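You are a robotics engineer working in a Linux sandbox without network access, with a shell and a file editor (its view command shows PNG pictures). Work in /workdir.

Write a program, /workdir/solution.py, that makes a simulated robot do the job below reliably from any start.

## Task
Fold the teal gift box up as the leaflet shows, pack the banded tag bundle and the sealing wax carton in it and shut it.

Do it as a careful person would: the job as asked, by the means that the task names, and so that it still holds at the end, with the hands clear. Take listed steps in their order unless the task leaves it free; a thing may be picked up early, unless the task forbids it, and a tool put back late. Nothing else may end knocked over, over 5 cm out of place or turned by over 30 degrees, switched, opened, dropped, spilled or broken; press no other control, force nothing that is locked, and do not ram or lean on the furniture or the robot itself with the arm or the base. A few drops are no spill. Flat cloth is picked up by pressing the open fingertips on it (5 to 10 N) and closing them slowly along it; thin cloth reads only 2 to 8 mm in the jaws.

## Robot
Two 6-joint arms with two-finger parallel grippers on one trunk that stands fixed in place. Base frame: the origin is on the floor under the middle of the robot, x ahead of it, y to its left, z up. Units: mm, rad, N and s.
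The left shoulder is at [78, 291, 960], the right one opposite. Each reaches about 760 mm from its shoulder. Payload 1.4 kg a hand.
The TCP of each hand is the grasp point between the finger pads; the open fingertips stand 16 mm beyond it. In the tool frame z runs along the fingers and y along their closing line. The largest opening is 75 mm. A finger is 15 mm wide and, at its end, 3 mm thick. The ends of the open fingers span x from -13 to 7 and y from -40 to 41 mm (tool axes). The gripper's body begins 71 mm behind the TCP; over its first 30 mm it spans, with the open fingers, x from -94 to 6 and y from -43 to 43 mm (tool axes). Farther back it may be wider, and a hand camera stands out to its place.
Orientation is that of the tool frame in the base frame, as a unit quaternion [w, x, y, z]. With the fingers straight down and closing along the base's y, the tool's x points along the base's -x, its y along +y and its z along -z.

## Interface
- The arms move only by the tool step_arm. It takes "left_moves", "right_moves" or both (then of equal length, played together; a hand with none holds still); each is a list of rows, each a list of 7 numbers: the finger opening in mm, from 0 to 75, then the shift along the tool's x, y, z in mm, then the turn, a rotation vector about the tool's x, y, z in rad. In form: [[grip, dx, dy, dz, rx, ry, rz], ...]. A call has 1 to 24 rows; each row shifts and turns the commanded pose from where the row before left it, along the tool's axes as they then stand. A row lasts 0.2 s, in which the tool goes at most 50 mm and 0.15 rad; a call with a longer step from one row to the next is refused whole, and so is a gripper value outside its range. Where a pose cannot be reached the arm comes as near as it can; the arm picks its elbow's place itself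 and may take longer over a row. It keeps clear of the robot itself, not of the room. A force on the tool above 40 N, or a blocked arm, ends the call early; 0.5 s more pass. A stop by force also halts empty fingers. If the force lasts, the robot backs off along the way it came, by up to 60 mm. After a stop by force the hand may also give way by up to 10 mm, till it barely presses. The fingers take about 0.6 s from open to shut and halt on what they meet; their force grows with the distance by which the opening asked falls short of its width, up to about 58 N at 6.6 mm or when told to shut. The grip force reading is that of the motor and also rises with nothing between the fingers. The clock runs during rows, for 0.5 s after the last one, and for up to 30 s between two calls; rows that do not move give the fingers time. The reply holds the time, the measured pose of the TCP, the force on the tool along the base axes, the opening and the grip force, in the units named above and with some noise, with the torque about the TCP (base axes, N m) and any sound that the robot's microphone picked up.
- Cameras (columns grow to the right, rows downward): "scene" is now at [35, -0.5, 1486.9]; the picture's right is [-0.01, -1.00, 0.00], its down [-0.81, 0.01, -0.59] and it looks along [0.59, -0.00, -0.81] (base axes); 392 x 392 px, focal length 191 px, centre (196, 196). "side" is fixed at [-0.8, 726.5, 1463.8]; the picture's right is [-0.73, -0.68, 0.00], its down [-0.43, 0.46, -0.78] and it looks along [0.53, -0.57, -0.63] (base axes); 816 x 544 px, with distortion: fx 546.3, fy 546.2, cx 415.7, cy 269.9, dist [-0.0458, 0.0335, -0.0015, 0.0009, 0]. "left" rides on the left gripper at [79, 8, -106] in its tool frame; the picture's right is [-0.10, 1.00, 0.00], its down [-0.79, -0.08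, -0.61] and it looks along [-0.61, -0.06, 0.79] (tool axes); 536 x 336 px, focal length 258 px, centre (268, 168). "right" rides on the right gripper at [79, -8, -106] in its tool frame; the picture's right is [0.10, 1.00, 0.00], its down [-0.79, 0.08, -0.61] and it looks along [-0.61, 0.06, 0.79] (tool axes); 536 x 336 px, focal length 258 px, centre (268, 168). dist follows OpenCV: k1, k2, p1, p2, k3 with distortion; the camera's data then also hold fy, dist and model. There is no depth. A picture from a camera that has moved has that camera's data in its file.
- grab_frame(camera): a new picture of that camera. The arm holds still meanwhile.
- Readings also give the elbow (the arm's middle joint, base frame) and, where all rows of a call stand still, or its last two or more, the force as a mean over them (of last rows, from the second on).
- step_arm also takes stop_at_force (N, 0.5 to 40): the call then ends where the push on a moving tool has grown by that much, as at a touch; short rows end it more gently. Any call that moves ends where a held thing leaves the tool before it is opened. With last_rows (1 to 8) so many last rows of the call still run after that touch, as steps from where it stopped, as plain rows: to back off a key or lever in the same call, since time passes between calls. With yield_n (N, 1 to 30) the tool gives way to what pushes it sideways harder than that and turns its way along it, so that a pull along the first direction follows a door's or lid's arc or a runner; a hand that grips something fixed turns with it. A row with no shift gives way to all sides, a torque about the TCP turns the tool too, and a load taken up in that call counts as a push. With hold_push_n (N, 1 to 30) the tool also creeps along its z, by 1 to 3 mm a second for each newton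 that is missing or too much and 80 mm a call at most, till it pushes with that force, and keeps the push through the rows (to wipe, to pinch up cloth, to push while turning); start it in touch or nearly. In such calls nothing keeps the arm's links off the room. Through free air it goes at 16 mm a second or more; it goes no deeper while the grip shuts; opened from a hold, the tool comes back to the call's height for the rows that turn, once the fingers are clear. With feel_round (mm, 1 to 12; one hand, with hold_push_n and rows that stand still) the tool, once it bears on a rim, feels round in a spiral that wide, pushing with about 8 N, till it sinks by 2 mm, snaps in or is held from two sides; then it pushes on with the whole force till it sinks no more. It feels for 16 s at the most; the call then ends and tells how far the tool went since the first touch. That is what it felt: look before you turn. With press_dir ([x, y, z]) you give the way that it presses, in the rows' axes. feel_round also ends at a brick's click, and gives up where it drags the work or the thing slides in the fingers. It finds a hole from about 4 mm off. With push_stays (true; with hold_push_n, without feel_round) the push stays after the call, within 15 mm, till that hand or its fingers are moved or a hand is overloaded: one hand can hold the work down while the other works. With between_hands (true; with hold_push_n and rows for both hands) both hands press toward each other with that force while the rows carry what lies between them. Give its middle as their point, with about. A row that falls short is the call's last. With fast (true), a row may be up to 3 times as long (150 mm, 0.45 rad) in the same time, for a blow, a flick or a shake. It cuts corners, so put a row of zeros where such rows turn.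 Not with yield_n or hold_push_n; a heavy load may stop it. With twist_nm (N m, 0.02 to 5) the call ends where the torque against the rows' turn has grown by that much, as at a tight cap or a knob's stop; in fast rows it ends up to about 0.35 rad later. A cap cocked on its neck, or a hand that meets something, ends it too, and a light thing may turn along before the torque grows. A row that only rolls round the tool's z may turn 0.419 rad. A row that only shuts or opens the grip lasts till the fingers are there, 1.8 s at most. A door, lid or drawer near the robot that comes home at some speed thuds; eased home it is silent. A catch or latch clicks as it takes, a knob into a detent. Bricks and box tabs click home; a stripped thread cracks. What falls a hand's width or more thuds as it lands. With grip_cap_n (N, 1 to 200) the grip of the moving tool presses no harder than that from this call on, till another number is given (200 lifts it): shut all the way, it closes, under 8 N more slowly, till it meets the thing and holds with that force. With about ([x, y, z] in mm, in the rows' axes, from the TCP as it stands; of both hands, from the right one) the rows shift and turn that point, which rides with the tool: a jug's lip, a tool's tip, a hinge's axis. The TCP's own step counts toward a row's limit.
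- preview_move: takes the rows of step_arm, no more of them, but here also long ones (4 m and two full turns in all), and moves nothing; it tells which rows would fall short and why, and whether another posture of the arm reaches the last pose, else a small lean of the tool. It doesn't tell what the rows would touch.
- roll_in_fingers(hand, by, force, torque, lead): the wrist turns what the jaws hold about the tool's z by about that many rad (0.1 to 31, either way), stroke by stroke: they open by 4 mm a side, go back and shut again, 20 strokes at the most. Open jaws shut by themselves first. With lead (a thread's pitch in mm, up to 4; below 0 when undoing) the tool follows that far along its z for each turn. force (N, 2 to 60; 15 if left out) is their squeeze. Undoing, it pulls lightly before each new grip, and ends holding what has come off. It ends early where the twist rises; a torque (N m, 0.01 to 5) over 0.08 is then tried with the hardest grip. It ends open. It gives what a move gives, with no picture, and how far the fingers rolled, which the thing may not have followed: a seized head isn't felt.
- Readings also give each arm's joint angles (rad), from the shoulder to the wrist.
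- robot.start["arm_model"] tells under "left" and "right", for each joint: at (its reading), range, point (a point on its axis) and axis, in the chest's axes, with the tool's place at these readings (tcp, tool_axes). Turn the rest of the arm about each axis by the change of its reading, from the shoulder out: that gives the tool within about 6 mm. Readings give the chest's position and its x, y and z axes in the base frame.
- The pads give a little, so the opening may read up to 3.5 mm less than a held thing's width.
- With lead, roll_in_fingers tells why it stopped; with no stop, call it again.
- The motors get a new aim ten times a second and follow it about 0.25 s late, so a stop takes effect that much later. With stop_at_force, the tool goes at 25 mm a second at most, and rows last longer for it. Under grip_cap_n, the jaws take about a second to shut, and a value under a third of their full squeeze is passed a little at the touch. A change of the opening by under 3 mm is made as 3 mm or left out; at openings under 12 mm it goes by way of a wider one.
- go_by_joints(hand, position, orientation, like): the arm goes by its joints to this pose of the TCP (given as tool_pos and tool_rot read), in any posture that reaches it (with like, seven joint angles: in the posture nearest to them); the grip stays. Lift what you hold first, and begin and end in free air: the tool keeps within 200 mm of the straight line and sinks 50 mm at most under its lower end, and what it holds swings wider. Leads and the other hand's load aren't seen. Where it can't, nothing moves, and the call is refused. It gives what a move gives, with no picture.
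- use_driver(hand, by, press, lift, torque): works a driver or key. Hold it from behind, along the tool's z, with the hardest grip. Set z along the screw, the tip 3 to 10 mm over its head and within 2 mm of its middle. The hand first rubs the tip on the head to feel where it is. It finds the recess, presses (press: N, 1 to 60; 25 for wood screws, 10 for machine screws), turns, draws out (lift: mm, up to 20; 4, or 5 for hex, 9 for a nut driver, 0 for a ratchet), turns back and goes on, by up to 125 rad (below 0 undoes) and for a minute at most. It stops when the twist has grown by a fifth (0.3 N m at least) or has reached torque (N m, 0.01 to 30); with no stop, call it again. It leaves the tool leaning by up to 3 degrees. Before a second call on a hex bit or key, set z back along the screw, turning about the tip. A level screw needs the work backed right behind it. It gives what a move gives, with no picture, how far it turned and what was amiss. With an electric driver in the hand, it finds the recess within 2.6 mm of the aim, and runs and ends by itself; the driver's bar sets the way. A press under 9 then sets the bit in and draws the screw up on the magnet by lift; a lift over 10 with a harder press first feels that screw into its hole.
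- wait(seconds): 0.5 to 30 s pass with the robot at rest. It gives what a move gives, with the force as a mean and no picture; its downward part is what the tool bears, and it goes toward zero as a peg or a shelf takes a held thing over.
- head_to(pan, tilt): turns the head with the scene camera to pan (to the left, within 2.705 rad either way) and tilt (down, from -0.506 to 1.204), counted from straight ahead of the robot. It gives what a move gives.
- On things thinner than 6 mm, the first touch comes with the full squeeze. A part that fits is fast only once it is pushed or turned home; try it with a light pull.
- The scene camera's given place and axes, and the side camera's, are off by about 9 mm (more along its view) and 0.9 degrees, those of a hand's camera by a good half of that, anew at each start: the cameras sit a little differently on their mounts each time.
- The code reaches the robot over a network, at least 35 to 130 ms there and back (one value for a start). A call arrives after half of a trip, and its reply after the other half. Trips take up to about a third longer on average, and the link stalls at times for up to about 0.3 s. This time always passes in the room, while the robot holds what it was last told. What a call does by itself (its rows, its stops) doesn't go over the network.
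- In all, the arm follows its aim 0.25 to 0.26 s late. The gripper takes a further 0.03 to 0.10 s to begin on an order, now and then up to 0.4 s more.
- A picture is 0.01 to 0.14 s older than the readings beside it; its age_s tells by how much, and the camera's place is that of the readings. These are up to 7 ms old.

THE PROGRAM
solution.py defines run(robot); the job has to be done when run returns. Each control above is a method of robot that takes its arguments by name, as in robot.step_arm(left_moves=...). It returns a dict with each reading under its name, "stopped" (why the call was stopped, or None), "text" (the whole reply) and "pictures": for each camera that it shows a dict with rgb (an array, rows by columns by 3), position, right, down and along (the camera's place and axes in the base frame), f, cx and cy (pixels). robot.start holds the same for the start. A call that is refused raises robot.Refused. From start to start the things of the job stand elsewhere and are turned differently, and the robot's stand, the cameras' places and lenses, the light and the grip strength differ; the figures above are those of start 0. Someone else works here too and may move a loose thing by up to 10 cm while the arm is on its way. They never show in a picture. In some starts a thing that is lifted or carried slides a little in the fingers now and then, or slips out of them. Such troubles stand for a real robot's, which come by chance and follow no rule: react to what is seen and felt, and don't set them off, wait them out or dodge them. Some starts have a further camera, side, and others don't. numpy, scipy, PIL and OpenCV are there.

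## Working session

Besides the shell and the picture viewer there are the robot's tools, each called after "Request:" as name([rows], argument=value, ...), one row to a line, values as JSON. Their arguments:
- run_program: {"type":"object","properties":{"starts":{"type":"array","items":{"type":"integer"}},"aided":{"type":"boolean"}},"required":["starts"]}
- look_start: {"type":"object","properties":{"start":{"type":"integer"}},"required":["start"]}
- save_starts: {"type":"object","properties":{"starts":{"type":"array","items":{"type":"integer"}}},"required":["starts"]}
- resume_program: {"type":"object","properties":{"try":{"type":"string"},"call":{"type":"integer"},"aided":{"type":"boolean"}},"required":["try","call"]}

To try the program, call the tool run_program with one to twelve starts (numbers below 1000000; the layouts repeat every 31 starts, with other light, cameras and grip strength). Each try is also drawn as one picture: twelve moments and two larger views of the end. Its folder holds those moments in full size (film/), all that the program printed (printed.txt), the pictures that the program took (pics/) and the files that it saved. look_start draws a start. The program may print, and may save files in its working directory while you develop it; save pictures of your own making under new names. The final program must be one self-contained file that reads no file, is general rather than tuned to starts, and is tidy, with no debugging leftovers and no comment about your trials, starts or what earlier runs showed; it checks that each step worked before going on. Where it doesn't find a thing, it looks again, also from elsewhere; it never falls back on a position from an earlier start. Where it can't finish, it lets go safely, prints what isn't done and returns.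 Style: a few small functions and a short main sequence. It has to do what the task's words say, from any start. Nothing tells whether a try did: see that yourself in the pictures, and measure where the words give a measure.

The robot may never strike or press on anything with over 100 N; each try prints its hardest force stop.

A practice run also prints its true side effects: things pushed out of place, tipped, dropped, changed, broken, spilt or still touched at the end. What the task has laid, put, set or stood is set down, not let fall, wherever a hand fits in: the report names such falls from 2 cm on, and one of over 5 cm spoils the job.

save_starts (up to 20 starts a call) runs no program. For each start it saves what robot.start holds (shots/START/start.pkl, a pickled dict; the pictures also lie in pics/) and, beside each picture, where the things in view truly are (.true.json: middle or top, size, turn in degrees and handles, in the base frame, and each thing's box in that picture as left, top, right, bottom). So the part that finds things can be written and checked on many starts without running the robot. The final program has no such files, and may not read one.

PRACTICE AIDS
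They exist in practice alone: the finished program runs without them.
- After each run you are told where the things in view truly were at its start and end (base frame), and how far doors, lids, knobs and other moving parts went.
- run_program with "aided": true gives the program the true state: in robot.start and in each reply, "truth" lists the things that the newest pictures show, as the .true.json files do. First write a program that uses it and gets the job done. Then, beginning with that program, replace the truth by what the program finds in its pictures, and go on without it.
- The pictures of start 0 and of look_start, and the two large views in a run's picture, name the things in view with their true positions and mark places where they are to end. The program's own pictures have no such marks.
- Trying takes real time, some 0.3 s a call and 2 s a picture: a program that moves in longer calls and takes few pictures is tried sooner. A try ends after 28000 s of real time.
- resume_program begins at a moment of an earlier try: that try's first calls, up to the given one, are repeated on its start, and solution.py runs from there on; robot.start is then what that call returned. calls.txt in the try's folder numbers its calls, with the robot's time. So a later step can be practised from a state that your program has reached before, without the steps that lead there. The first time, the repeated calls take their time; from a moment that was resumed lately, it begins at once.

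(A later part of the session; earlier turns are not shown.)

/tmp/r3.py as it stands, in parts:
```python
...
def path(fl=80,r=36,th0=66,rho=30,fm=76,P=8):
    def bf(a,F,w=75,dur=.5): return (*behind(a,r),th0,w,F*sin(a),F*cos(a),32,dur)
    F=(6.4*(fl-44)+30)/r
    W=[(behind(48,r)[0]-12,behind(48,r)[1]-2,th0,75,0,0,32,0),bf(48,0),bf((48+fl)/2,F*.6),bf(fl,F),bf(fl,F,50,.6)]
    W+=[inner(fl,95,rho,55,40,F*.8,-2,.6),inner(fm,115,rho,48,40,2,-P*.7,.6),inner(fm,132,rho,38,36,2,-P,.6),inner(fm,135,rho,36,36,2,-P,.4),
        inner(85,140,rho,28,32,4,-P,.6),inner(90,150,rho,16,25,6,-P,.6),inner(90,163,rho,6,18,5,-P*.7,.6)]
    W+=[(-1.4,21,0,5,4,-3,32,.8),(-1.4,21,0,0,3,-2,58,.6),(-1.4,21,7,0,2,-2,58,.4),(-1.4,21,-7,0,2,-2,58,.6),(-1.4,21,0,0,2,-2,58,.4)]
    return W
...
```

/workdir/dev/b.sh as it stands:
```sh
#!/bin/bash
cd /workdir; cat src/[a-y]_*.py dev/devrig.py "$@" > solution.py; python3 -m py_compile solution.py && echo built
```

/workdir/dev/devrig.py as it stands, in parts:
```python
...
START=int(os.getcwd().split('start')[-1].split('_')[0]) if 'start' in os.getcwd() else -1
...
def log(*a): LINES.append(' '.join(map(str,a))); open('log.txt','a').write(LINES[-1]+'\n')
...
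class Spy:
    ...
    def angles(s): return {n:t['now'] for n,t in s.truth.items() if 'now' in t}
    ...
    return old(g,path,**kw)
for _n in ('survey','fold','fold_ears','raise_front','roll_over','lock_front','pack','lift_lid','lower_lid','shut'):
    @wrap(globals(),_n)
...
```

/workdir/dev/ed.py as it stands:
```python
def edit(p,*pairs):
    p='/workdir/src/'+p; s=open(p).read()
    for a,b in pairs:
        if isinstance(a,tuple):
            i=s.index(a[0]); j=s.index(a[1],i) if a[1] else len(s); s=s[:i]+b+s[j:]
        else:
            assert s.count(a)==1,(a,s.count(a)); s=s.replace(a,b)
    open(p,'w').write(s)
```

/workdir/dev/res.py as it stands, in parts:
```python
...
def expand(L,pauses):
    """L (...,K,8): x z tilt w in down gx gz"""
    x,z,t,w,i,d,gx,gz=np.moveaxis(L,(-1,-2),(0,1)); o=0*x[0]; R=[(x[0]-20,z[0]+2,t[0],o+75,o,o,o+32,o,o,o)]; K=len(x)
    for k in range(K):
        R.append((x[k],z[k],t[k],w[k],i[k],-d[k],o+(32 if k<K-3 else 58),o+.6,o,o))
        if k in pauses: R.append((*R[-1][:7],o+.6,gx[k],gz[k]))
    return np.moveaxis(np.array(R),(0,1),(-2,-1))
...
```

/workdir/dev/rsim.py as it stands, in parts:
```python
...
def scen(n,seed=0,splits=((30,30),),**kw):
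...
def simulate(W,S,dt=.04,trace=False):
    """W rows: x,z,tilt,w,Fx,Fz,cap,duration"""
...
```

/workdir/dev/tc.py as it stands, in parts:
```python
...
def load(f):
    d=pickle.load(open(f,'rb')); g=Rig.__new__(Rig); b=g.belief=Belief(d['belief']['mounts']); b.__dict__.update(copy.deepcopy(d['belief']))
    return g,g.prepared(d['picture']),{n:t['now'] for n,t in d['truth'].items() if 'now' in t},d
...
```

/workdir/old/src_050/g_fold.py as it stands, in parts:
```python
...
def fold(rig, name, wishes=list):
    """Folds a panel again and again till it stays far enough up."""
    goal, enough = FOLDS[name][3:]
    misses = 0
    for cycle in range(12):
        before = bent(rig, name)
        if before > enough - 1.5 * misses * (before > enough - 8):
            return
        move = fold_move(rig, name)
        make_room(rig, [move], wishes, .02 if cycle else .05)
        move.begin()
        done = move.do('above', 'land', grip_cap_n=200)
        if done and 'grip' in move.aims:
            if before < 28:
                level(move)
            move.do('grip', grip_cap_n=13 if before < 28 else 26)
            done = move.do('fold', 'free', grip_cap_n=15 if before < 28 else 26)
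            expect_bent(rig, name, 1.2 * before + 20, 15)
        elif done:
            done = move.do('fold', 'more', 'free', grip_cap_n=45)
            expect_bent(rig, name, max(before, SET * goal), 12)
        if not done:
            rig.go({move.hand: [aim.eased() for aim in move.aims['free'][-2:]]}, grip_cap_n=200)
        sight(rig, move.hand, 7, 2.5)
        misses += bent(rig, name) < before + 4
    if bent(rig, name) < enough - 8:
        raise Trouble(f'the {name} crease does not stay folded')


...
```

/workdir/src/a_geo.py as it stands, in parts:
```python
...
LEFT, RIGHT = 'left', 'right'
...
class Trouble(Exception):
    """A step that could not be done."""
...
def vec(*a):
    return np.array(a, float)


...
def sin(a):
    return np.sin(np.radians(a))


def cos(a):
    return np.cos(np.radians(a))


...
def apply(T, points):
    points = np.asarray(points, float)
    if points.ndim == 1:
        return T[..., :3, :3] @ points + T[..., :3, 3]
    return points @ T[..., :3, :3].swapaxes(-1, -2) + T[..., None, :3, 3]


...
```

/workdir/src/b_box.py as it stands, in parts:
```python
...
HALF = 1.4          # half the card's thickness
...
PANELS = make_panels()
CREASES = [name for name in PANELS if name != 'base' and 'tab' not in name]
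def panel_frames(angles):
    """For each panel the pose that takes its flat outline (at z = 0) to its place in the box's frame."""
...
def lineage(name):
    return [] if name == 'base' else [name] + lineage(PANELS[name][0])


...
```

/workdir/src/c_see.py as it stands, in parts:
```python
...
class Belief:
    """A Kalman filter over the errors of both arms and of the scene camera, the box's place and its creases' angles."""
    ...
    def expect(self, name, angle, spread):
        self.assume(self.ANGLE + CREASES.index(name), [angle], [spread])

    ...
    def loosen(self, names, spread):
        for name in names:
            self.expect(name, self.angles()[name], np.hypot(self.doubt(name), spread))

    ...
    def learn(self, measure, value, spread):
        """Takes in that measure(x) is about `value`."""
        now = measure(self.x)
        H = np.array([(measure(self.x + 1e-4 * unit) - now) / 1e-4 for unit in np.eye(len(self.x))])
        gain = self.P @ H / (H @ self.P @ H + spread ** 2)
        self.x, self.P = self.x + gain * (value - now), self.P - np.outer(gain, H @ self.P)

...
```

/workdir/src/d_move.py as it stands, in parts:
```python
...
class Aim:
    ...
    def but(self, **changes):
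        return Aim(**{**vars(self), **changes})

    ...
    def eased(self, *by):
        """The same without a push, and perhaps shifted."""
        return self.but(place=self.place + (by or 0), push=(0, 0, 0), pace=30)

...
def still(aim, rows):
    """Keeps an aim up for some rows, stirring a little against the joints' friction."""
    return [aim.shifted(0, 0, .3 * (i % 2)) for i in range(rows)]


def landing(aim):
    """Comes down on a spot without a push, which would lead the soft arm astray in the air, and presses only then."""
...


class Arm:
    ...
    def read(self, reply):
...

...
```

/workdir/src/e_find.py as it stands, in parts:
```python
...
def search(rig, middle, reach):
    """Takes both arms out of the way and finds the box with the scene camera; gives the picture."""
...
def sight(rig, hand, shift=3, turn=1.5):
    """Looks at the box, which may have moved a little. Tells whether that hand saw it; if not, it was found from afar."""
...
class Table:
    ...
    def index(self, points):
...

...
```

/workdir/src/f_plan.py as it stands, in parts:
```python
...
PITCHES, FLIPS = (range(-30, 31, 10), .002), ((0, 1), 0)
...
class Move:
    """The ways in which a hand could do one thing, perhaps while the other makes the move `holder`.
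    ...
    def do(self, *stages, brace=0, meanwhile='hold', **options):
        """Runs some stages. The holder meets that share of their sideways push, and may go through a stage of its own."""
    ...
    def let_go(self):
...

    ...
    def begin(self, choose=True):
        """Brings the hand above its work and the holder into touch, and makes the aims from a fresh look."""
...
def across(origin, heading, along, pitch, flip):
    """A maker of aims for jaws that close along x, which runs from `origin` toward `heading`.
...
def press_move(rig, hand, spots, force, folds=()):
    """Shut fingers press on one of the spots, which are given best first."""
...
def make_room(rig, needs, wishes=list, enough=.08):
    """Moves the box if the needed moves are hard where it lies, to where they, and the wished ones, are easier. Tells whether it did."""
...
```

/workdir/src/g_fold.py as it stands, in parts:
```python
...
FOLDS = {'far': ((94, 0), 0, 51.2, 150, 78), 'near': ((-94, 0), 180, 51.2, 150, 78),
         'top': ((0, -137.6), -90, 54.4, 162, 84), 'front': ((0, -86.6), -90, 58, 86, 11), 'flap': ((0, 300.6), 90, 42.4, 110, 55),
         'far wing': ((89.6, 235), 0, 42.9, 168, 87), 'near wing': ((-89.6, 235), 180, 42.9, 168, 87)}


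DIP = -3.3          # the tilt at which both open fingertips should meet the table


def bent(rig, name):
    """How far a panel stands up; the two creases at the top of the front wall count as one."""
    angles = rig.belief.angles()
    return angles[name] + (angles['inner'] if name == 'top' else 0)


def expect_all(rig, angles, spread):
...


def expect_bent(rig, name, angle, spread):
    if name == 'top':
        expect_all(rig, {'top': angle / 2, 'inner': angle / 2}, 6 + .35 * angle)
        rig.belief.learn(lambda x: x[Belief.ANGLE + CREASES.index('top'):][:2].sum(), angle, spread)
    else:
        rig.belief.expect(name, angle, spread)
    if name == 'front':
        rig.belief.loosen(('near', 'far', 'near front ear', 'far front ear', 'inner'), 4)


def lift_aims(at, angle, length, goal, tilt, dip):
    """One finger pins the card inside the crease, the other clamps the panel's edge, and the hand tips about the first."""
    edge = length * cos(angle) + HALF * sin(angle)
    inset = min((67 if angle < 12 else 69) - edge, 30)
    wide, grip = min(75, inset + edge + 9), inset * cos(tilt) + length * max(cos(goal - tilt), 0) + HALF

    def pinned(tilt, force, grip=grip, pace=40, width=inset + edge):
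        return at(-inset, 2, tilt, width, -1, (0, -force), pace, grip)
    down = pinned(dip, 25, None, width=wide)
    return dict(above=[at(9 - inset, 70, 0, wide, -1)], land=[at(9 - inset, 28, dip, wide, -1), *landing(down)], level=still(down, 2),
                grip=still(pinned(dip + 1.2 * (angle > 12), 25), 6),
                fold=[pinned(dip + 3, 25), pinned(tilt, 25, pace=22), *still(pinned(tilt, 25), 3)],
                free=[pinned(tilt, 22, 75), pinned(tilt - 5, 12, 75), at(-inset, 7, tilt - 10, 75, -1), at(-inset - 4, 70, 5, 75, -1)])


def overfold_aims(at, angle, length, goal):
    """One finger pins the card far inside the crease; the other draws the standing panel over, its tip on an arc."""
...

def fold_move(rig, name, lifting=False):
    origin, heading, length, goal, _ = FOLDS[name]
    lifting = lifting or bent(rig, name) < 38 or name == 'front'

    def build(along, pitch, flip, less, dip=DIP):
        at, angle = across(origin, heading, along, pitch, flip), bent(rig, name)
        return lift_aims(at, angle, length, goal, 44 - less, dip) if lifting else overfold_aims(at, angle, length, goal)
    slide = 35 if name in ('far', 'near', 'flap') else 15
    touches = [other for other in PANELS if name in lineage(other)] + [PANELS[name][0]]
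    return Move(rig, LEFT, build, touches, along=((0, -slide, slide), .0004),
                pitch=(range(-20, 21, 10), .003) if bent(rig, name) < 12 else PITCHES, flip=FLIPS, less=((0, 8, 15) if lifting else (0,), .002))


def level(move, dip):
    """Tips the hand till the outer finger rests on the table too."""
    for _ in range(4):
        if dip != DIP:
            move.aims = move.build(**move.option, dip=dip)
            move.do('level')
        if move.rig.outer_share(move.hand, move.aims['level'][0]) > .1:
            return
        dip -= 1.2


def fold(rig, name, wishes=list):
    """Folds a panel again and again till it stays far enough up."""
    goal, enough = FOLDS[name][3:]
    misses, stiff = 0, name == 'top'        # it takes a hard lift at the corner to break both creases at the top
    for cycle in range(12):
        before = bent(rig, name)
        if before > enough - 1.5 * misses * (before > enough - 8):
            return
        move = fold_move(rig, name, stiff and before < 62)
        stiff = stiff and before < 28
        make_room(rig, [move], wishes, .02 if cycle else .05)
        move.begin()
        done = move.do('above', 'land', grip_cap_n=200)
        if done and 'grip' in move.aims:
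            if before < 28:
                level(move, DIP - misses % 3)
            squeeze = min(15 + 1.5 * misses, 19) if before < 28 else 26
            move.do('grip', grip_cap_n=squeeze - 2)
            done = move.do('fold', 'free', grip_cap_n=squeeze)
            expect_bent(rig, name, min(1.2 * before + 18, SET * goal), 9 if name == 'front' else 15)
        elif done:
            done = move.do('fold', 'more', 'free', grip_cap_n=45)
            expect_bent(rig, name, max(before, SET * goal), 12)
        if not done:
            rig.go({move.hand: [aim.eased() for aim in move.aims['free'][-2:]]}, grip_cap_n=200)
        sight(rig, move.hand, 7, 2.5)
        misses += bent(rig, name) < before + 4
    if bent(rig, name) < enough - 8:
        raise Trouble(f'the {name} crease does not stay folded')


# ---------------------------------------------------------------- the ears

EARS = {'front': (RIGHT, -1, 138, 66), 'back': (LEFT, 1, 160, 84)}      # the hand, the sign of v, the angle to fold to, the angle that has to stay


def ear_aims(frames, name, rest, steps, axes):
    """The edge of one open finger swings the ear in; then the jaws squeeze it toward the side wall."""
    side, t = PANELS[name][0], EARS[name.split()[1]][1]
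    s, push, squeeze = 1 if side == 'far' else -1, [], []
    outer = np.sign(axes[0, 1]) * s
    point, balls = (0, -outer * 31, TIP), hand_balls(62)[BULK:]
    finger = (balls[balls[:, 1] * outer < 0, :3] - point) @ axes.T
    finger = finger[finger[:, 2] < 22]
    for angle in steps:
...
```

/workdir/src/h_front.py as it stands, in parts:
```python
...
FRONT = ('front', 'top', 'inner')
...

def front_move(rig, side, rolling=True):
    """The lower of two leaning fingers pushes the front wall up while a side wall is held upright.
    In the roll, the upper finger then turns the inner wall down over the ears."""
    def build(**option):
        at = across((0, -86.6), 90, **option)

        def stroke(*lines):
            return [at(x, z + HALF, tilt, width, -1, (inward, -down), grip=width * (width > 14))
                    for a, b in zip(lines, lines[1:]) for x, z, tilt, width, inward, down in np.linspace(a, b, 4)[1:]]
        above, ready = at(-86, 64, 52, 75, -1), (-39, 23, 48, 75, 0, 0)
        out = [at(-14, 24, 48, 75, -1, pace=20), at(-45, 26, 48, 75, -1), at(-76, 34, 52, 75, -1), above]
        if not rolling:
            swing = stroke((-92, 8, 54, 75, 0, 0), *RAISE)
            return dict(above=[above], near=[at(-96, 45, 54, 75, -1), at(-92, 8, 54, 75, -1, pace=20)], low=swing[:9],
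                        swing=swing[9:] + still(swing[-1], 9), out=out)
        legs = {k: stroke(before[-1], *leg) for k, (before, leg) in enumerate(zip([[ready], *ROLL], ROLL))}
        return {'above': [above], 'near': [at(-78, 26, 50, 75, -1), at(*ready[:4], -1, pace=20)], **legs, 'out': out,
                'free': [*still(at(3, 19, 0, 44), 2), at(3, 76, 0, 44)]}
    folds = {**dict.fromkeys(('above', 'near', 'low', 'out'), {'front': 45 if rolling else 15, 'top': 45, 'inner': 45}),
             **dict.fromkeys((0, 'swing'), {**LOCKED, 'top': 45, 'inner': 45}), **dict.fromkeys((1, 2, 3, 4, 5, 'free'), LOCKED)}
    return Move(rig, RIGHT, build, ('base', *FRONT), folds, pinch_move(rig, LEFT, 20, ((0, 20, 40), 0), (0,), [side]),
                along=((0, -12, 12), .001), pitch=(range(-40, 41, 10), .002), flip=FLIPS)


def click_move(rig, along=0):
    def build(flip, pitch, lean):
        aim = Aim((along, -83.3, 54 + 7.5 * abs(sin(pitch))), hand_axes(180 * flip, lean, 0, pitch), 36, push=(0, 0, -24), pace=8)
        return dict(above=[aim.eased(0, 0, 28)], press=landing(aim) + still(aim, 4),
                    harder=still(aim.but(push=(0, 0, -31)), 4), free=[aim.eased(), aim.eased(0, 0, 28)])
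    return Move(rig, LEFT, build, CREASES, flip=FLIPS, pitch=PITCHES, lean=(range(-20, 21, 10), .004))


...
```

```bash
cd /workdir; cat > /tmp/e1.py <<'E'
exec(open('/workdir/dev/ed.py').read())
edit('g_fold.py',
("""         'top': ((0, -137.6), -90, 54.4, 162, 84), 'front': ((0, -86.6), -90, 58, 86, 11), 'flap': ((0, 300.6), 90, 42.4, 110, 55),
""","""         'inner': ((0, -144.3), -90, 47.7, 90, 37), 'top': ((0, -137.6), -90, 54.4, 168, 88), 'flap': ((0, 300.6), 90, 42.4, 110, 55),
"""),
("""DIP = -3.3          # the tilt at which both open fingertips should meet the table
""","""DIP = -3.3          # the tilt at which both open fingertips should meet the table
PAIR = ('top', 'inner')
ON_STRIP, PLATEAU, WRENCH = 3, 20, 22
"""),
("""    return angles[name] + (angles['inner'] if name == 'top' else 0)
""","""    return sum(angles[one] for one in (PAIR if name in PAIR else [name]))
"""),
(("def expect_bent","def lift_aims"),'''def expect_bent(rig, name, angle, spread):
    if name not in PAIR:
        return rig.belief.expect(name, angle, spread)
    share = .5 if name == 'top' else .1
    expect_all(rig, {'top': angle * share}, 1 + .3 * share * angle)
    expect_all(rig, {'inner': angle * (1 - share)}, 6 + .35 * angle)
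    rig.belief.learn(lambda x: x[Belief.ANGLE + CREASES.index('top'):][:2].sum(), angle, spread)
    rig.belief.loosen(('near', 'far', 'near front ear', 'far front ear'), 2)


'''),
("def lift_aims(at, angle, length, goal, tilt, dip):","def lift_aims(at, angle, length, goal, tilt, dip, most):"),
("- edge, 30)\n","- edge, most)\n"),
(("def fold_move","def level"),'''def wrench_aims(at, angle, length):
    """The jaws stand the inner wall up, lie flat on it and drag it upward, which breaks the crease on the other side of the strip too."""
    inset = 68 - length * cos(angle) - HALF * sin(angle)

    def pinned(tilt, fold, force=25, grip=None):
        return at(-inset, 2, tilt, inset * cos(tilt) + length * cos(fold - tilt) + HALF, -1, (0, -force), grip=grip)
    down = at(-inset, 2, 3, 75, -1, (0, -20))
    return dict(above=[down.eased(0, 0, 68)], land=landing(down),
                fold=[pinned(9, 48), pinned(min(PLATEAU, 15), 62), pinned(PLATEAU, 80), pinned(PLATEAU, 96), *still(pinned(PLATEAU, 94 + PLATEAU), 2)],
                more=still(pinned(42, 132, grip=14), 3),
                free=[pinned(42, 132, 22, 75), pinned(37, 127, 12, 75), at(-inset, 7, 30, 75, -1), at(-inset - 4, 70, 5, 75, -1)])


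def fold_move(rig, name, wrench=False):
    origin, heading, length, goal, _ = FOLDS[name]
    lifting = not wrench and (bent(rig, name) < 38 or name == 'inner')

    def build(along, pitch, flip, less, dip=DIP):
        at, angle = across(origin, heading, along, pitch, flip), bent(rig, name)
        if lifting:
            return lift_aims(at, angle, length, goal, 44 - less, dip, ON_STRIP if name == 'inner' and angle < 20 else 30)
        return wrench_aims(at, angle, length) if wrench else overfold_aims(at, angle, length, goal)
    slides = (0, -15, 15) if 'wing' in name else (0, -25, 25) if name in PAIR else (0, -35, 35)
    touches = [other for other in PANELS if name in lineage(other)] + lineage(name)[1:2 + (name == 'inner')]
    return Move(rig, LEFT, build, touches, along=(slides, .0004),
                pitch=(range(-20, 21, 10), .003) if bent(rig, name) < 12 else PITCHES, flip=FLIPS, less=((0, 8, 15) if lifting else (0,), .002))


'''),
("""    misses, stiff = 0, name == 'top'        # it takes a hard lift at the corner to break both creases at the top
""","    misses = 0\n"),
("""        move = fold_move(rig, name, stiff and before < 62)
        stiff = stiff and before < 28
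""","        move = fold_move(rig, name)\n"),
("if before < 28 else 26\n","if before < 28 or name == 'inner' else 26\n"),
("9 if name == 'front' else 15)","15)"),
("""        raise Trouble(f'the {name} crease does not stay folded')
""","""        raise Trouble(f'the {name} crease does not stay folded')


def fold_top(rig, wishes=list):
    \"\"\"Of two creases so close together, the first to give would take all of the fold; so each is broken by a move of its own.\"\"\"
    fold(rig, 'inner', wishes)
    move = fold_move(rig, 'inner', True)
    make_room(rig, [move], wishes, .02)
    move.begin()
    move.do('above', 'land', grip_cap_n=200)
    move.do('fold', 'more', grip_cap_n=WRENCH)
    move.let_go()
    expect_bent(rig, 'top', 72, 15)
    sight(rig, move.hand, 7, 2.5)
    fold(rig, 'top', wishes)
"""),
("'front': (RIGHT, -1, 138, 66)","'front': (RIGHT, -1, 148, 76)"))
edit('h_front.py',
("def click_move",'''def hoist_move(rig):
    """The jaws take the standing inner wall and hoist the front wall by it, while the base is held down."""
    def build(tilt, **option):
        at, rest = across((0, 0), 90, **option), bent(rig, 'top')

        def on_wall(front, width, force=0, radius=14, grip=None):
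            lean = max(90 - rest - front, tilt)
            half = (90 - lean - front) / 2
            _, v, z = apply(panel_frames({'front': front, 'top': half, 'inner': half})['inner'], (0, -144.3 - radius, 0))
            return at(v, z, lean, width, push=(force * sin(front), force * cos(front)), pace=14, grip=grip)
        start, swing = rig.belief.angles()['front'], [on_wall(front, 3, force, grip=0) for front, force in ((20, 5), (42, 5), (66, 5))]
        return dict(above=[on_wall(start, 40, radius=70)], down=[on_wall(start, 40).but(pace=30)], grip=still(on_wall(start, 3, grip=0), 5),
                    swing=swing + still(swing[-1], 10), free=[on_wall(30, 3, grip=0), *still(on_wall(30, 50), 2), on_wall(30, 50, radius=70).but(pace=30)])
    folds = {stage: {'front': front, 'top': 20, 'inner': 20} for stage, front in (('swing', 60), ('free', 30))}
    return Move(rig, RIGHT, build, FRONT, folds, press_move(rig, LEFT, [(0, -30), (0, -10), (0, 10)], 17),
                along=((0, -25, 25), .0005), pitch=(range(-40, 41, 10), .002), flip=FLIPS, tilt=((-10, 0, 8), 0))


def hoist_front(rig):
    move = hoist_move(rig)
    make_room(rig, [move], lambda: front_moves(rig), .02)
    move.begin()
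    move.do('above', 'down', grip_cap_n=200)
    move.do('grip', grip_cap_n=25)
    move.do('swing', brace=.7)
    move.let_go()
    move.holder.let_go()
    rig.belief.expect('front', 30, 10)
    expect_bent(rig, 'top', bent(rig, 'top') - 3, 7)
    sight(rig, RIGHT, 5, 2.5)


def click_move'''))
E
python3 /tmp/e1.py; sed -i "s/for _n in ('survey','fold','fold_ears',/for _n in ('survey','fold','fold_top','hoist_front','fold_ears',/" dev/devrig.py
cat > dev/p4.py <<'E'
LIMIT=330
ORDER=[1,3,6,7,8,10,11,14,21,23,25,27]
if START in ORDER: ON_STRIP,PLATEAU,WRENCH=list(product((2,4.5),(14,22),(16,22,30)))[ORDER.index(START)]
def note(g): log('VARIANT',ON_STRIP,PLATEAU,WRENCH)
def hoist(g):
    global front_moves
    front_moves=lambda g:[]
    hoist_front(g)
def plan(): return [note,survey,fold_top,hoist]
E
bash dev/b.sh dev/p4.py; time python3 dev/fake.py 7; tail -60 /tmp/fake_start7/log.txt | cut -c1-160
```

```text
built
real 8 sim 130
VARIANT 2 22 16
== survey
  > view_move r le5 ne80 s0.09 c0.04 pair0.09
  > view_move r le15 ne80 s0.07 c0.05 pair0.07
  > view_move r le0 ne40 s0.11 c0.02 pair0.11
  > view_move l le0 ne0 s0.14 c0.00 pair0.14
  > view_move l le0 ne0 s0.14 c0.00 pair0.14
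  > view_move l le5 ne0 s0.12 c0.01 pair0.12
  > view_move l le0 ne0 s0.13 c0.00 pair0.13
21 33s MARK survey 
== fold_top
== fold inner
  > press_move l sp0 ro40 le5 to-35 s0.13 c0.00 pair0.00
21 33s SHIFT [467 165 30] -> [377 325 30] 
24 39s   l above+down+hold e[0 0 0] g7/0   
  > fold_move l al0 pi0 fl1 le0 s0.14 c0.00 pair0.14
30 51s   l above+land e[0 0 0] g59/0 o0.20  
31 53s   l grip e[0 0 0] g36/0   
33 59s   l fold+free e[0 0 0] g75/0   
  > fold_move l al0 pi0 fl1 le0 s0.14 c0.00 pair0.14
34 62s   l above+land e[0 0 0] g57/0 o0.20  
35 64s   l grip e[0 0 0] g36/0   
37 70s   l fold+free e[0 0 0] g75/0   
37 70s MARK fold 
  > fold_move l al0 pi0 fl1 le0 s0.14 c0.00 pair0.14
38 73s   l above+land e[0 0 0] g75/0   
39 76s   l fold+more e[0 0 0] g14/0   
== fold top
  > fold_move l al0 pi0 fl1 le0 s0.05 c0.09 pair0.05
41 81s   l above+land e[0 0 0] g75/0   
43 90s   l fold+more+free e[0 0 0] g75/0   
43 90s MARK fold 
43 90s MARK fold_top 
== hoist_front
  > press_move l sp0 ro40 le5 to-35 s0.14 c0.00 pair0.00
43 90s SHIFT [377 325 30] -> [437 125 30] 
47 96s   l above+down+hold e[0 0 0] g7/0   
  > hoist_move r al25 pi-20 fl0 ti8 s0.06 c0.05 pair-0.03
  > press_move l sp2 ro40 le20 to-35 s0.12 c0.02 pair0.00
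54 111s   l above+down+hold e[0 0 0] g7/0   
55 112s   r above+down e[0 0 0] g40/0   
56 114s   r grip e[0 0 0] g7/0   
57 118s   r swing e[0 0 0] g7/0  h[0 0 0] 
59 122s MARK hoist_front 
real	0m8.996s
user	0m7.695s
sys	0m0.946s
```

```bash
cd /workdir; cat > dev/rolls.py <<'E'
"""real rolls from logs"""
import re,pickle,glob,numpy as np
def rolls(pattern):
    out=[]
    for d in sorted(glob.glob(pattern)):
        L=open(d+'/log.txt').read().split('\n'); ang={r[0]:r[4] for r in pickle.load(open(d+'/log.pkl','rb'))}; cur=None; box=None
        for l in L:
            m=re.search(r'box\[(-?\d+) (-?\d+) (-?\d+)\]',l)
            if m: box=tuple(map(float,m.groups()))
            if l.startswith('== roll_over'): cur=dict(run=d,legs=[],trim=np.zeros(2)); out.append(cur)
            elif l.startswith('== '): cur=None
            if cur is None: continue
            if m:=re.search(r'> front_move r al(-?\d+) pi(-?\d+) fl(\d)',l): cur['opt']=tuple(map(int,m.groups()))
            if m:=re.search(r'> pinch_move l si(-?\d+)',l): cur['side']=int(m.group(1))
            if m:=re.match(r'(\d+) \d+s\s+r above\+near e',l): cur['a0']=ang[int(m.group(1))]; cur['box']=box
            if m:=re.match(r'(\d+) \d+s\s+r (\d) e\[(-?\d+) (-?\d+) (-?\d+)\] g(\d+)/(\d+)',l):
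                n,k,ex,ey,ez,w,G=map(int,m.groups()); off=np.array((ey,ez))+cur['trim']; cur['trim']=cur['trim']-np.array((.4,.55))*np.clip(off,-15,15)
                n=max(x for x in ang if x<=n); cur['legs'].append(dict(k=k,off=off,w=w,G=G,a=ang[n]))
    return [r for r in out if r['legs']]
def names(r): A,B=('far','near') if r['side']>0 else ('near','far'); return ['front','top','inner',A,A+' front ear',B,B+' front ear']
if __name__=='__main__':
    import sys
    for r in rolls(sys.argv[1]):
        print(r['run'],r['box'],r['opt'],r['side'],[round(r['a0'][n]) for n in names(r)])
        for l in r['legs']: print('   ',l['k'],[round(l['a'][n]) for n in names(r)],l['off'].round(),l['w'],l['G'])
E
python3 dev/rolls.py 'runs/052_start*'
```

```text
runs/052_start27 (478.0, 89.0, 20.0) (-12, -20, 0) -1 [33, 46, 34, 89, 85, 81, 79]
    0 [76, 46, 34, 90, 89, 78, 86] [0. 4.] 75 0
    1 [69, 39, 64, 90, 88, 81, 85] [3. 6.] 55 28
    2 [59, 42, 71, 90, 88, 85, 84] [10.  2.] 51 29
    3 [73, 11, 108, 91, 99, 92, 100] [10.  3.] 46 30
    4 [74, 3, 113, 90, 89, 88, 88] [17. 14.] 46 28
runs/052_start27 (465.0, 89.0, 4.0) (12, -30, 0) 1 [36, 25, 62, 89, 84, 81, 74]
    0 [77, 25, 61, 90, 89, 75, 86] [1. 4.] 75 1
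    1 [81, 6, 87, 90, 89, 77, 87] [8. 9.] 57 27
    2 [66, 13, 95, 90, 88, 82, 85] [11.  4.] 51 29
    3 [74, 5, 114, 92, 100, 89, 89] [9. 4.] 45 27
    4 [78, 8, 112, 90, 89, 88, 88] [18. 12.] 45 30
runs/052_start27 (465.0, 89.0, 4.0) (12, -10, 0) -1 [38, 20, 64, 90, 87, 81, 79]
    0 [83, 21, 64, 91, 89, 78, 88] [1. 6.] 75 1
    1 [90, 18, 76, 91, 90, 79, 93] [6. 7.] 46 3
    2 [88, 22, 83, 91, 90, 80, 89] [14.  3.] 43 3
    3 [88, 29, 95, 91, 90, 83, 89] [12. 12.] 35 3
    4 [88, 35, 94, 91, 90, 84, 89] [20. 21.] 32 3
runs/052_start6 (389.0, 170.0, -1.0) (-12, -20, 0) -1 [33, 5, 80, 90, 85, 81, 80]
    0 [73, 5, 80, 90, 89, 79, 85] [-1.  3.] 75 2
    1 [87, 6, 92, 90, 89, 79, 89] [5. 6.] 45 2
    2 [87, 6, 95, 90, 89, 80, 89] [16.  4.] 42 2
    3 [90, 14, 114, 90, 90, 83, 91] [13.  5.] 34 4
    4 [90, 27, 120, 90, 90, 85, 90] [15. 14.] 21 27
    5 [91, 57, 122, 90, 90, 88, 90] [5. 3.] 9 48
runs/052_start6 (389.0, 170.0, -1.0) (0, -30, 0) 1 [50, 25, 84, 89, 87, 80, 79]
    0 [86, 22, 75, 90, 89, 80, 102] [3. 5.] 75 2
    1 [90, 22, 76, 90, 90, 80, 92] [7. 3.] 46 0
    2 [88, 21, 89, 90, 90, 81, 89] [13.  1.] 41 3
    3 [89, 25, 100, 90, 90, 83, 90] [12. 11.] 33 2
    4 [89, 40, 116, 89, 90, 86, 90] [14. 11.] 19 25
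    5 [91, 58, 122, 89, 90, 88, 90] [2. 2.] 9 54
runs/052_start6 (396.0, 169.0, -1.0) (-12, -20, 0) -1 [50, 27, 83, 88, 86, 81, 80]
    0 [90, 24, 77, 91, 90, 82, 92] [3. 5.] 75 2
    1 [88, 24, 78, 91, 90, 82, 89] [3. 2.] 46 1
    2 [86, 21, 92, 91, 89, 82, 89] [12.  0.] 41 2
    3 [89, 35, 113, 91, 90, 86, 90] [  9. -12.] 33 1
    4 [90, 46, 124, 91, 90, 87, 90] [ 8. -0.] 15 33
    5 [91, 58, 121, 91, 90, 88, 90] [ 2. -7.] 9 54
runs/052_start6 (407.0, 154.0, -1.0) (0, -40, 0) 1 [51, 22, 85, 90, 89, 78, 89]
    0 [89, 22, 72, 90, 89, 80, 89] [2. 6.] 75 0
    1 [90, 20, 78, 90, 89, 80, 92] [2. 5.] 44 2
    2 [88, 22, 86, 90, 89, 81, 89] [16.  6.] 39 1
    3 [89, 37, 113, 90, 89, 86, 90] [ 10. -21.] 35 0
    4 [90, 48, 123, 89, 89, 87, 90] [  2. -11.] 16 34
    5 [90, 59, 120, 89, 89, 88, 90] [ -3. -13.] 9 54
runs/052_start6 (396.0, 133.0, -31.0) (0, 10, 0) -1 [49, 24, 84, 90, 87, 81, 80]
    0 [90, 24, 76, 91, 90, 82, 103] [3. 3.] 75 0
    1 [88, 26, 77, 90, 90, 82, 89] [4. 1.] 46 1
    2 [86, 27, 88, 91, 89, 83, 89] [12. -1.] 41 2
    3 [89, 37, 107, 91, 90, 86, 90] [ 9. -8.] 33 1
    4 [90, 47, 123, 91, 90, 87, 90] [5. 2.] 15 33
    5 [90, 59, 120, 91, 90, 88, 90] [-0. -3.] 9 54
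runs/052_start6 (405.0, 148.0, -12.0) (0, -30, 0) 1 [50, 24, 84, 89, 86, 79, 78]
    0 [88, 24, 72, 90, 90, 80, 105] [3. 6.] 75 0
    1 [88, 23, 77, 90, 90, 80, 89] [5. 4.] 46 0
    2 [88, 23, 86, 90, 90, 81, 89] [13.  2.] 41 3
    3 [89, 27, 98, 90, 90, 83, 89] [12. 11.] 33 2
    4 [89, 40, 115, 90, 90, 86, 90] [15. 11.] 20 22
    5 [91, 58, 121, 89, 90, 88, 90] [ 2. -0.] 9 54
runs/052_start8 (447.0, 164.0, 5.0) (0, -20, 0) -1 [9, 13, 85, 89, 71, 82, 67]
    0 [13, 16, 106, 88, 72, 82, 67] [16. 16.] 75 0
    1 [5, 16, 122, 89, 74, 82, 74] [16.  7.] 46 0
    2 [0, 9, 93, 89, 70, 82, 68] [ -6. -17.] 41 1
    3 [0, 11, 90, 89, 70, 82, 68] [ -4. -16.] 35 0
    4 [0, 8, 71, 89, 70, 82, 68] [-10. -10.] 2 60
    5 [10, 12, 79, 89, 70, 82, 68] [-10.  -6.] 2 60
runs/052_start8 (438.0, 163.0, 4.0) (12, -30, 0) 1 [9, 12, 79, 89, 67, 82, 70]
    0 [3, 17, 112, 91, 67, 82, 70] [19. 19.] 75 1
    1 [0, 11, 87, 92, 67, 82, 70] [22. 12.] 45 0
    2 [0, 0, 31, 92, 67, 82, 70] [ -5. -17.] 42 0
    3 [0, 7, 56, 92, 67, 82, 73] [  0. -18.] 32 0
    4 [2, 7, 59, 92, 67, 80, 70] [  2. -10.] 0 45
    5 [1, 7, 59, 92, 67, 80, 70] [-6. -7.] 0 46
runs/052_start8 (438.0, 163.0, 4.0) (-12, -20, 0) -1 [8, 8, 59, 89, 70, 82, 67]
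    0 [12, 16, 106, 88, 70, 82, 67] [15. 14.] 75 0
    1 [2, 16, 121, 88, 71, 82, 71] [15.  5.] 46 0
    2 [6, 10, 74, 88, 70, 82, 68] [-10. -24.] 43 0
    3 [9, 9, 69, 89, 70, 82, 68] [ -3. -21.] 33 1
    4 [16, 26, 47, 87, 71, 82, 68] [-1. -5.] 12 27
    5 [18, 82, -2, 86, 72, 82, 68] [-5. -5.] 3 60
runs/052_start8 (420.0, 161.0, 5.0) (12, -30, 0) 1 [7, 40, 27, 89, 67, 82, 70]
    0 [2, 53, 66, 91, 67, 82, 70] [18. 19.] 75 0
    1 [0, 55, 80, 92, 68, 82, 71] [17.  6.] 46 0
    2 [1, 40, 43, 92, 68, 82, 70] [ -5. -23.] 43 0
    3 [1, 38, 40, 92, 68, 82, 70] [  1. -19.] 36 0
    4 [2, 39, 37, 92, 68, 82, 70] [-5. -9.] 2 46
    5 [3, 46, 50, 91, 68, 82, 70] [-7. -9.] 2 46
runs/052_start8 (412.0, 160.0, 5.0) (12, -10, 0) -1 [8, 40, 43, 90, 70, 82, 68]
    0 [13, 54, 64, 88, 70, 82, 68] [14. 13.] 75 0
    1 [1, 55, 80, 88, 71, 82, 72] [14.  7.] 46 0
    2 [4, 36, 38, 88, 70, 82, 68] [-16. -23.] 43 0
    3 [9, 35, 36, 88, 70, 82, 68] [ -0. -15.] 35 1
    4 [12, 62, 5, 88, 70, 82, 68] [-3. -5.] 3 60
    5 [16, 78, 6, 87, 71, 82, 68] [-3. -4.] 2 60
```

```bash
cd /workdir; cat > dev/abc_.py <<'E'
import sys; args=sys.argv[1:]; sys.argv=['x']; sys.path.insert(0,'/workdir/dev'); from res import *
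from rolls import rolls,names
ns={}; s=open('/workdir/old/src_057/h_front.py').read(); exec(s[s.index('ROLL = '):s.index('def front_move')],ns)
L=np.array([(*r,.4,.55) for leg in ns['ROLL'] for r in leg],float); W=expand(L,(2,4,6,8,11)); W[:-3,6]=32
RS=[r for r in rolls('/workdir/runs/052_start*') if r['a0']['front']>25]
ends=[4,7,10,13,17,20]
P=dict(kf=(.5,.5),kt=(1.2,.5),ks=(.7,.5),ke=(1,.5),mu=(.45,.3),muf=(1.1,.3),cf=(1.5,1.2),cc=(.2,1),kb=(1.6,.7),k4=(1e5,.5),kv=(3,.3),yv=(20,.2),gain=(1.05,.15),stf=(1.1,.25))
mean=np.log([v[0] for v in P.values()]+[1,1]); sd=np.array([v[1] for v in P.values()]+[3,3.]); rng=np.random.default_rng(int(args[0])); m0,s0=mean.copy(),sd.copy()
def run(X):
    G=len(X); n=G*len(RS); S=scen(n,1); p={k:np.repeat(np.exp(X[:,i]),len(RS)) for i,k in enumerate(P)}; rep=lambda f:np.array([f(r) for r in RS]*G,float)
    a=rep(lambda r:[r['a0'][k] for k in names(r)]); S.update(f0=a[:,0],t0=a[:,1],i0=a[:,2],s0=a[:,5],e0=np.minimum(a[:,6],82),vt=a[:,1]<10,vi=a[:,2]<10,place=rep(lambda r:r['box']),pit=rep(lambda r:r['opt'][1]))
    S['k']=np.c_[p['kf'],p['kt'],p['kt'],p['ks'],p['ke'],p['ks'],p['ke']]; S['st']=p['stf'][:,None]+0*S['st']; S['bias']*=0; S['dth']*=0; S['dx']=np.repeat(X[:,-2],len(RS)); S['dz']=np.repeat(X[:,-1],len(RS))
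    for k in('mu','muf','cf','cc','kb','k4','kv','yv','gain'): S[k]=p[k]
    T,o,ts=simulate(W,S,.06); o=np.nan_to_num(o[np.minimum(np.searchsorted(T,ts[ends]+[0,0,0,0,0,.25]),len(T)-1)]); loss=np.zeros((G,len(RS)))
    for j,r in enumerate(RS):
        for l in r['legs']:
            sim=o[l['k'],j::len(RS)][:,[0,1,2,5,12,13,10]]; real=vec(*[l['a'][k] for k in names(r)])[[0,1,2,5]]; e=(sim-np.r_[real,l['off'],l['w']])/(3,6,6,1.5,3,5,3)
            loss[:,j]+=np.log1p(e**2/2).sum(1)
    return loss.sum(1),o
t0=time.time()
while time.time()-t0<float(args[1]):
    X=mean+sd*rng.normal(size=(48,len(mean))); loss=run(X)[0]+2*(((X-m0)/s0)**2).sum(1); best=X[np.argsort(loss)[:10]]
    sd=np.sqrt(.75*sd**2+.25*((best-mean)**2).mean(0)); mean=.4*mean+.6*best.mean(0); print(round(np.median(loss)),end=' ',flush=True)
print(); print({k:float(f'{np.exp(v):.3g}') for k,v in zip(P,mean)},mean[-2:],(sd/s0).round(1)); loss,o=run(mean[None])
for j,r in enumerate(RS):
    for l in r['legs']: print(j,l['k'],[round(l['a'][n]) for n in names(r)],l['off'].round(),l['w'],'|',o[l['k'],j][[0,1,2,5,6,12,13,10]].round())
E
(python3 dev/abc_.py 1 700 > /tmp/abc1.log 2>&1 &); (python3 dev/abc_.py 2 700 > /tmp/abc2.log 2>&1 &); sleep 45; cat /tmp/abc1.log
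```

```text
402 384 317 334 
```

Request:
run_program(starts=[1,3,6,7,8,10,11,14,21,23,25,27], aided=true)

```text
start 1: the program ran to its end; ended at 144 s after 86 calls; force stops 0; side effects: none; picture: runs/058_start1/film.png
truly, at the start (base frame, mm): teal gift box middle [469.0, 169.0, 751.0], turned -18.0 degrees; banded tag bundle middle [564.0, -96.0, 764.0], turned 139.0 degrees; teal gift box inside top [469.0, 171.0, 753.0], turned -18.0 degrees; sealing wax carton middle [494.0, -167.0, 764.0], turned 132.0 degrees; teal gift box left lid wing middle [434.0, 415.0, 751.0], turned to 0.0 degrees (shut 90.0, open 0.0); teal gift box left back ear middle [390.0, 313.0, 751.0], turned to 0.0 degrees (shut 90.0, open 0.0); teal gift box left side middle [355.0, 206.0, 751.0], turned to 0.0 degrees (shut 90.0, open 0.0); teal gift box lid middle [537.0, 378.0, 751.0], turned to 0.0 degrees (shut 90.0, open 0.0); teal gift box lid flap middle [569.0, 475.0, 751.0], turned to 0.0 degrees (shut 90.0, open 0.0); teal gift box back wall middle [504.0, 276.0, 751.0], turned to -0.0 degrees (shut 90.0, open 0.0)
truly, at the end (base frame, mm): teal gift box middle [517.0, 157.0, 752.0], turned -14.0 degrees; banded tag bundle middle [564.0, -96.0, 764.0], turned 139.0 degrees; teal gift box inside top [517.0, 159.0, 753.0], turned -14.0 degrees; sealing wax carton middle [494.0, -167.0, 764.0], turned 132.0 degrees; teal gift box left lid wing middle [466.0, 400.0, 752.0], turned to 0.0 degrees (shut 90.0, open 0.0); teal gift box left back ear middle [429.0, 295.0, 752.0], turned to 0.0 degrees (shut 90.0, open 0.0); teal gift box lid flap middle [596.0, 469.0, 751.0], turned to 0.0 degrees (shut 90.0, open 0.0); teal gift box lid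 middle [571.0, 369.0, 752.0], turned to -0.0 degrees (shut 90.0, open 0.0); teal gift box left side middle [401.0, 186.0, 752.0], turned to 0.0 degrees (shut 90.0, open 0.0)
truly, parts that move: teal gift box left lid wing turns from 90 (shut) to 0 (open) degrees: 0 at the start, 0 to 0 on the way, 0 at the end; teal gift box left back ear turns from 90 (shut) to 0 (open) degrees: 0 at the start, 0 to 0 on the way, 0 at the end; teal gift box left side turns from 90 (shut) to 0 (open) degrees: 0 at the start, 0 to 0 on the way, 0 at the end; teal gift box lid turns from 90 (shut) to 0 (open) degrees: 0 at the start, 0 to 0.1 on the way, -0 at the end; teal gift box lid flap turns from 90 (shut) to 0 (open) degrees: 0 at the start, 0 to 0 on the way, 0 at the end; teal gift box back wall turns from 90 (shut) to 0 (open) degrees: -0 at the start, -0.1 to -0 on the way, 0 at the end; teal gift box inner wall turns from 90 (shut) to 0 (open) degrees: -0 at the start, -0 to 149.2 on the way, 48.1 at the end; teal gift box wall top turns from 90 (shut) to 0 (open) degrees: -0 at the start, -0.9 to 10 on the way, 0.7 at the end
real 634 sim 144

start 3: the program ran to its end; ended at 176 s after 100 calls; force stops 0; side effects: none; picture: runs/058_start3/film.png
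truly, at the start (base frame, mm): teal gift box middle [408.0, 242.0, 751.0], turned 26.0 degrees; banded tag bundle middle [555.0, -130.0, 764.0], turned 146.0 degrees; teal gift box inside top [408.0, 244.0, 753.0], turned 26.0 degrees; sealing wax carton middle [495.0, -210.0, 764.0], turned 139.0 degrees; teal gift box back wall middle [359.0, 343.0, 751.0], turned to 0.0 degrees (shut 90.0, open 0.0); teal gift box left side middle [301.0, 190.0, 751.0], turned to 0.0 degrees (shut 90.0, open 0.0); teal gift box left back ear middle [252.0, 290.0, 751.0], turned to 0.0 degrees (shut 90.0, open 0.0); teal gift box right side middle [516.0, 294.0, 751.0], turned to -0.0 degrees (shut 90.0, open 0.0); teal gift box right back ear middle [467.0, 395.0, 751.0], turned to 0.0 degrees (shut 90.0, open 0.0); teal gift box front wall middle [457.0, 141.0, 751.0], turned to -0.0 degrees (shut 90.0, open 0.0); teal gift box lid middle [313.0, 439.0, 751.0], turned to 0.0 degrees (shut 90.0, open 0.0); teal gift box left front ear middle [350.0, 89.0, 751.0], turned to -0.0 degrees (shut 90.0, open 0.0); teal gift box left lid wing middle [213.0, 395.0, 751.0], turned to 0.0 degrees (shut 90.0, open 0.0); teal gift box wall top middle [470.0, 115.0, 751.0], turned to -0.0 degrees (shut 90.0, open 0.0); teal gift box right lid wing middle [410.0, 490.0, 751.0], turned to 0.0 degrees (shut 90.0, open 0.0); teal gift box inner wall middle [482.0, 90.0, 751.0], turned to 0.0 degrees (shut 90.0, open 0.0)
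truly, at the end (base frame, mm): teal gift box middle [377.0, 100.0, 752.0], turned 23.0 degrees; banded tag bundle middle [555.0, -130.0, 764.0], turned 146.0 degrees; teal gift box inside top [376.0, 101.0, 753.0], turned 23.0 degrees; sealing wax carton middle [495.0, -210.0, 764.0], turned 139.0 degrees; teal gift box lid flap middle [250.0, 395.0, 752.0], turned to 0.0 degrees (shut 90.0, open 0.0); teal gift box lid middle [290.0, 301.0, 752.0], turned to -0.0 degrees (shut 90.0, open 0.0); teal gift box right lid wing middle [389.0, 347.0, 752.0], turned to 0.0 degrees (shut 90.0, open 0.0); teal gift box left lid wing middle [188.0, 261.0, 752.0], turned to 0.0 degrees (shut 90.0, open 0.0); teal gift box back wall middle [332.0, 203.0, 752.0], turned to 0.0 degrees (shut 90.0, open 0.0); teal gift box right back ear middle [442.0, 250.0, 752.0], turned to 0.0 degrees (shut 90.0, open 0.0); teal gift box left back ear middle [223.0, 155.0, 752.0], turned to 0.1 degrees (shut 90.0, open 0.0); small order board middle [525.0, -170.0, 753.0], turned 143.0 degrees
truly, parts that move: teal gift box back wall turns from 90 (shut) to 0 (open) degrees: 0 at the start, -0.1 to 0 on the way, 0 at the end; teal gift box left side turns from 90 (shut) to 0 (open) degrees: 0 at the start, 0 to 0 on the way, 0 at the end; teal gift box left back ear turns from 90 (shut) to 0 (open) degrees: 0 at the start, 0 to 0.1 on the way, 0.1 at the end; teal gift box right side turns from 90 (shut) to 0 (open) degrees: -0 at the start, -0 to -0 on the way, 0 at the end; teal gift box right back ear turns from 90 (shut) to 0 (open) degrees: 0 at the start, 0 to 0 on the way, 0 at the end; teal gift box front wall turns from 90 (shut) to 0 (open) degrees: -0 at the start, -0.1 to 53.5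 on the way, 24.5 at the end; teal gift box lid turns from 90 (shut) to 0 (open) degrees: 0 at the start, 0 to 0 on the way, -0 at the end; teal gift box left front ear turns from 90 (shut) to 0 (open) degrees: -0 at the start, -0 to -0 on the way, 0 at the end
real 773 sim 176

start 6: the program ran to its end; ended at 141 s after 81 calls; force stops 0; side effects: none; picture: runs/058_start6/film.png
truly, at the start (base frame, mm): teal gift box middle [330.0, 215.0, 751.0], turned -9.0 degrees; banded tag bundle middle [405.0, -114.0, 764.0], turned 149.0 degrees; teal gift box inside top [330.0, 217.0, 753.0], turned -9.0 degrees; sealing wax carton middle [348.0, -197.0, 764.0], turned 142.0 degrees; teal gift box back wall middle [347.0, 326.0, 751.0], turned to -0.0 degrees (shut 90.0, open 0.0); teal gift box left side middle [211.0, 234.0, 751.0], turned to -0.0 degrees (shut 90.0, open 0.0); teal gift box left back ear middle [229.0, 344.0, 751.0], turned to 0.0 degrees (shut 90.0, open 0.0); teal gift box front wall middle [312.0, 104.0, 751.0], turned to -0.0 degrees (shut 90.0, open 0.0); teal gift box right side middle [448.0, 197.0, 751.0], turned to 0.0 degrees (shut 90.0, open 0.0); teal gift box right back ear middle [465.0, 307.0, 751.0], turned to 0.0 degrees (shut 90.0, open 0.0); teal gift box left front ear middle [194.0, 123.0, 751.0], turned to -0.0 degrees (shut 90.0, open 0.0); teal gift box wall top middle [307.0, 76.0, 751.0], turned to -0.0 degrees (shut 90.0, open 0.0); teal gift box lid middle [364.0, 432.0, 751.0], turned to 0.0 degrees (shut 90.0, open 0.0); teal gift box inner wall middle [303.0, 48.0, 751.0], turned to -0.0 degrees (shut 90.0, open 0.0); teal gift box right front ear middle [430.0, 86.0, 751.0], turned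 to -0.0 degrees (shut 90.0, open 0.0); teal gift box left lid wing middle [256.0, 452.0, 751.0], turned to 0.0 degrees (shut 90.0, open 0.0)
truly, at the end (base frame, mm): teal gift box middle [330.0, 210.0, 752.0], turned -9.0 degrees; banded tag bundle middle [405.0, -114.0, 764.0], turned 149.0 degrees; teal gift box inside top [331.0, 212.0, 753.0], turned -9.0 degrees; sealing wax carton middle [348.0, -197.0, 764.0], turned 142.0 degrees; teal gift box left lid wing middle [258.0, 447.0, 752.0], turned to 0.0 degrees (shut 90.0, open 0.0); teal gift box lid flap middle [382.0, 528.0, 752.0], turned to 0.0 degrees (shut 90.0, open 0.0); teal gift box lid middle [366.0, 427.0, 751.0], turned to 0.0 degrees (shut 90.0, open 0.0); teal gift box left back ear middle [230.0, 340.0, 752.0], turned to 0.0 degrees (shut 90.0, open 0.0); teal gift box back wall middle [348.0, 321.0, 751.0], turned to -0.0 degrees (shut 90.0, open 0.0); teal gift box right lid wing middle [474.0, 412.0, 752.0], turned to 0.0 degrees (shut 90.0, open 0.0); teal gift box left side middle [212.0, 229.0, 752.0], turned to 0.0 degrees (shut 90.0, open 0.0); teal gift box right back ear middle [466.0, 301.0, 752.0], turned to 0.0 degrees (shut 90.0, open 0.0); small order board middle [376.0, -156.0, 753.0], turned 146.0 degrees; teal gift box right side middle [449.0, 191.0, 752.0], turned to 0.0 degrees (shut 90.0, open 0.0)
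truly, parts that move: teal gift box back wall turns from 90 (shut) to 0 (open) degrees: -0 at the start, -0 to -0 on the way, -0 at the end; teal gift box left side turns from 90 (shut) to 0 (open) degrees: -0 at the start, -0 to -0 on the way, 0 at the end; teal gift box left back ear turns from 90 (shut) to 0 (open) degrees: 0 at the start, 0 to 0 on the way, 0 at the end; teal gift box front wall turns from 90 (shut) to 0 (open) degrees: -0 at the start, -0.2 to 68.6 on the way, 30.9 at the end; teal gift box right side turns from 90 (shut) to 0 (open) degrees: 0 at the start, 0 to 0 on the way, 0 at the end; teal gift box right back ear turns from 90 (shut) to 0 (open) degrees: 0 at the start, 0 to 0 on the way, 0 at the end; teal gift box left front ear turns from 90 (shut) to 0 (open) degrees: -0 at the start, -0 to -0 on the way, 0 at the end; teal gift box wall top turns from 90 (shut) to 0 (open) degrees: -0 at the start, -0.5 to 17.1 on the way, 3.7 at the end
real 644 sim 141

start 7: the program ran to its end; ended at 215 s after 124 calls; force stops 0; side effects: none; picture: runs/058_start7/film.png
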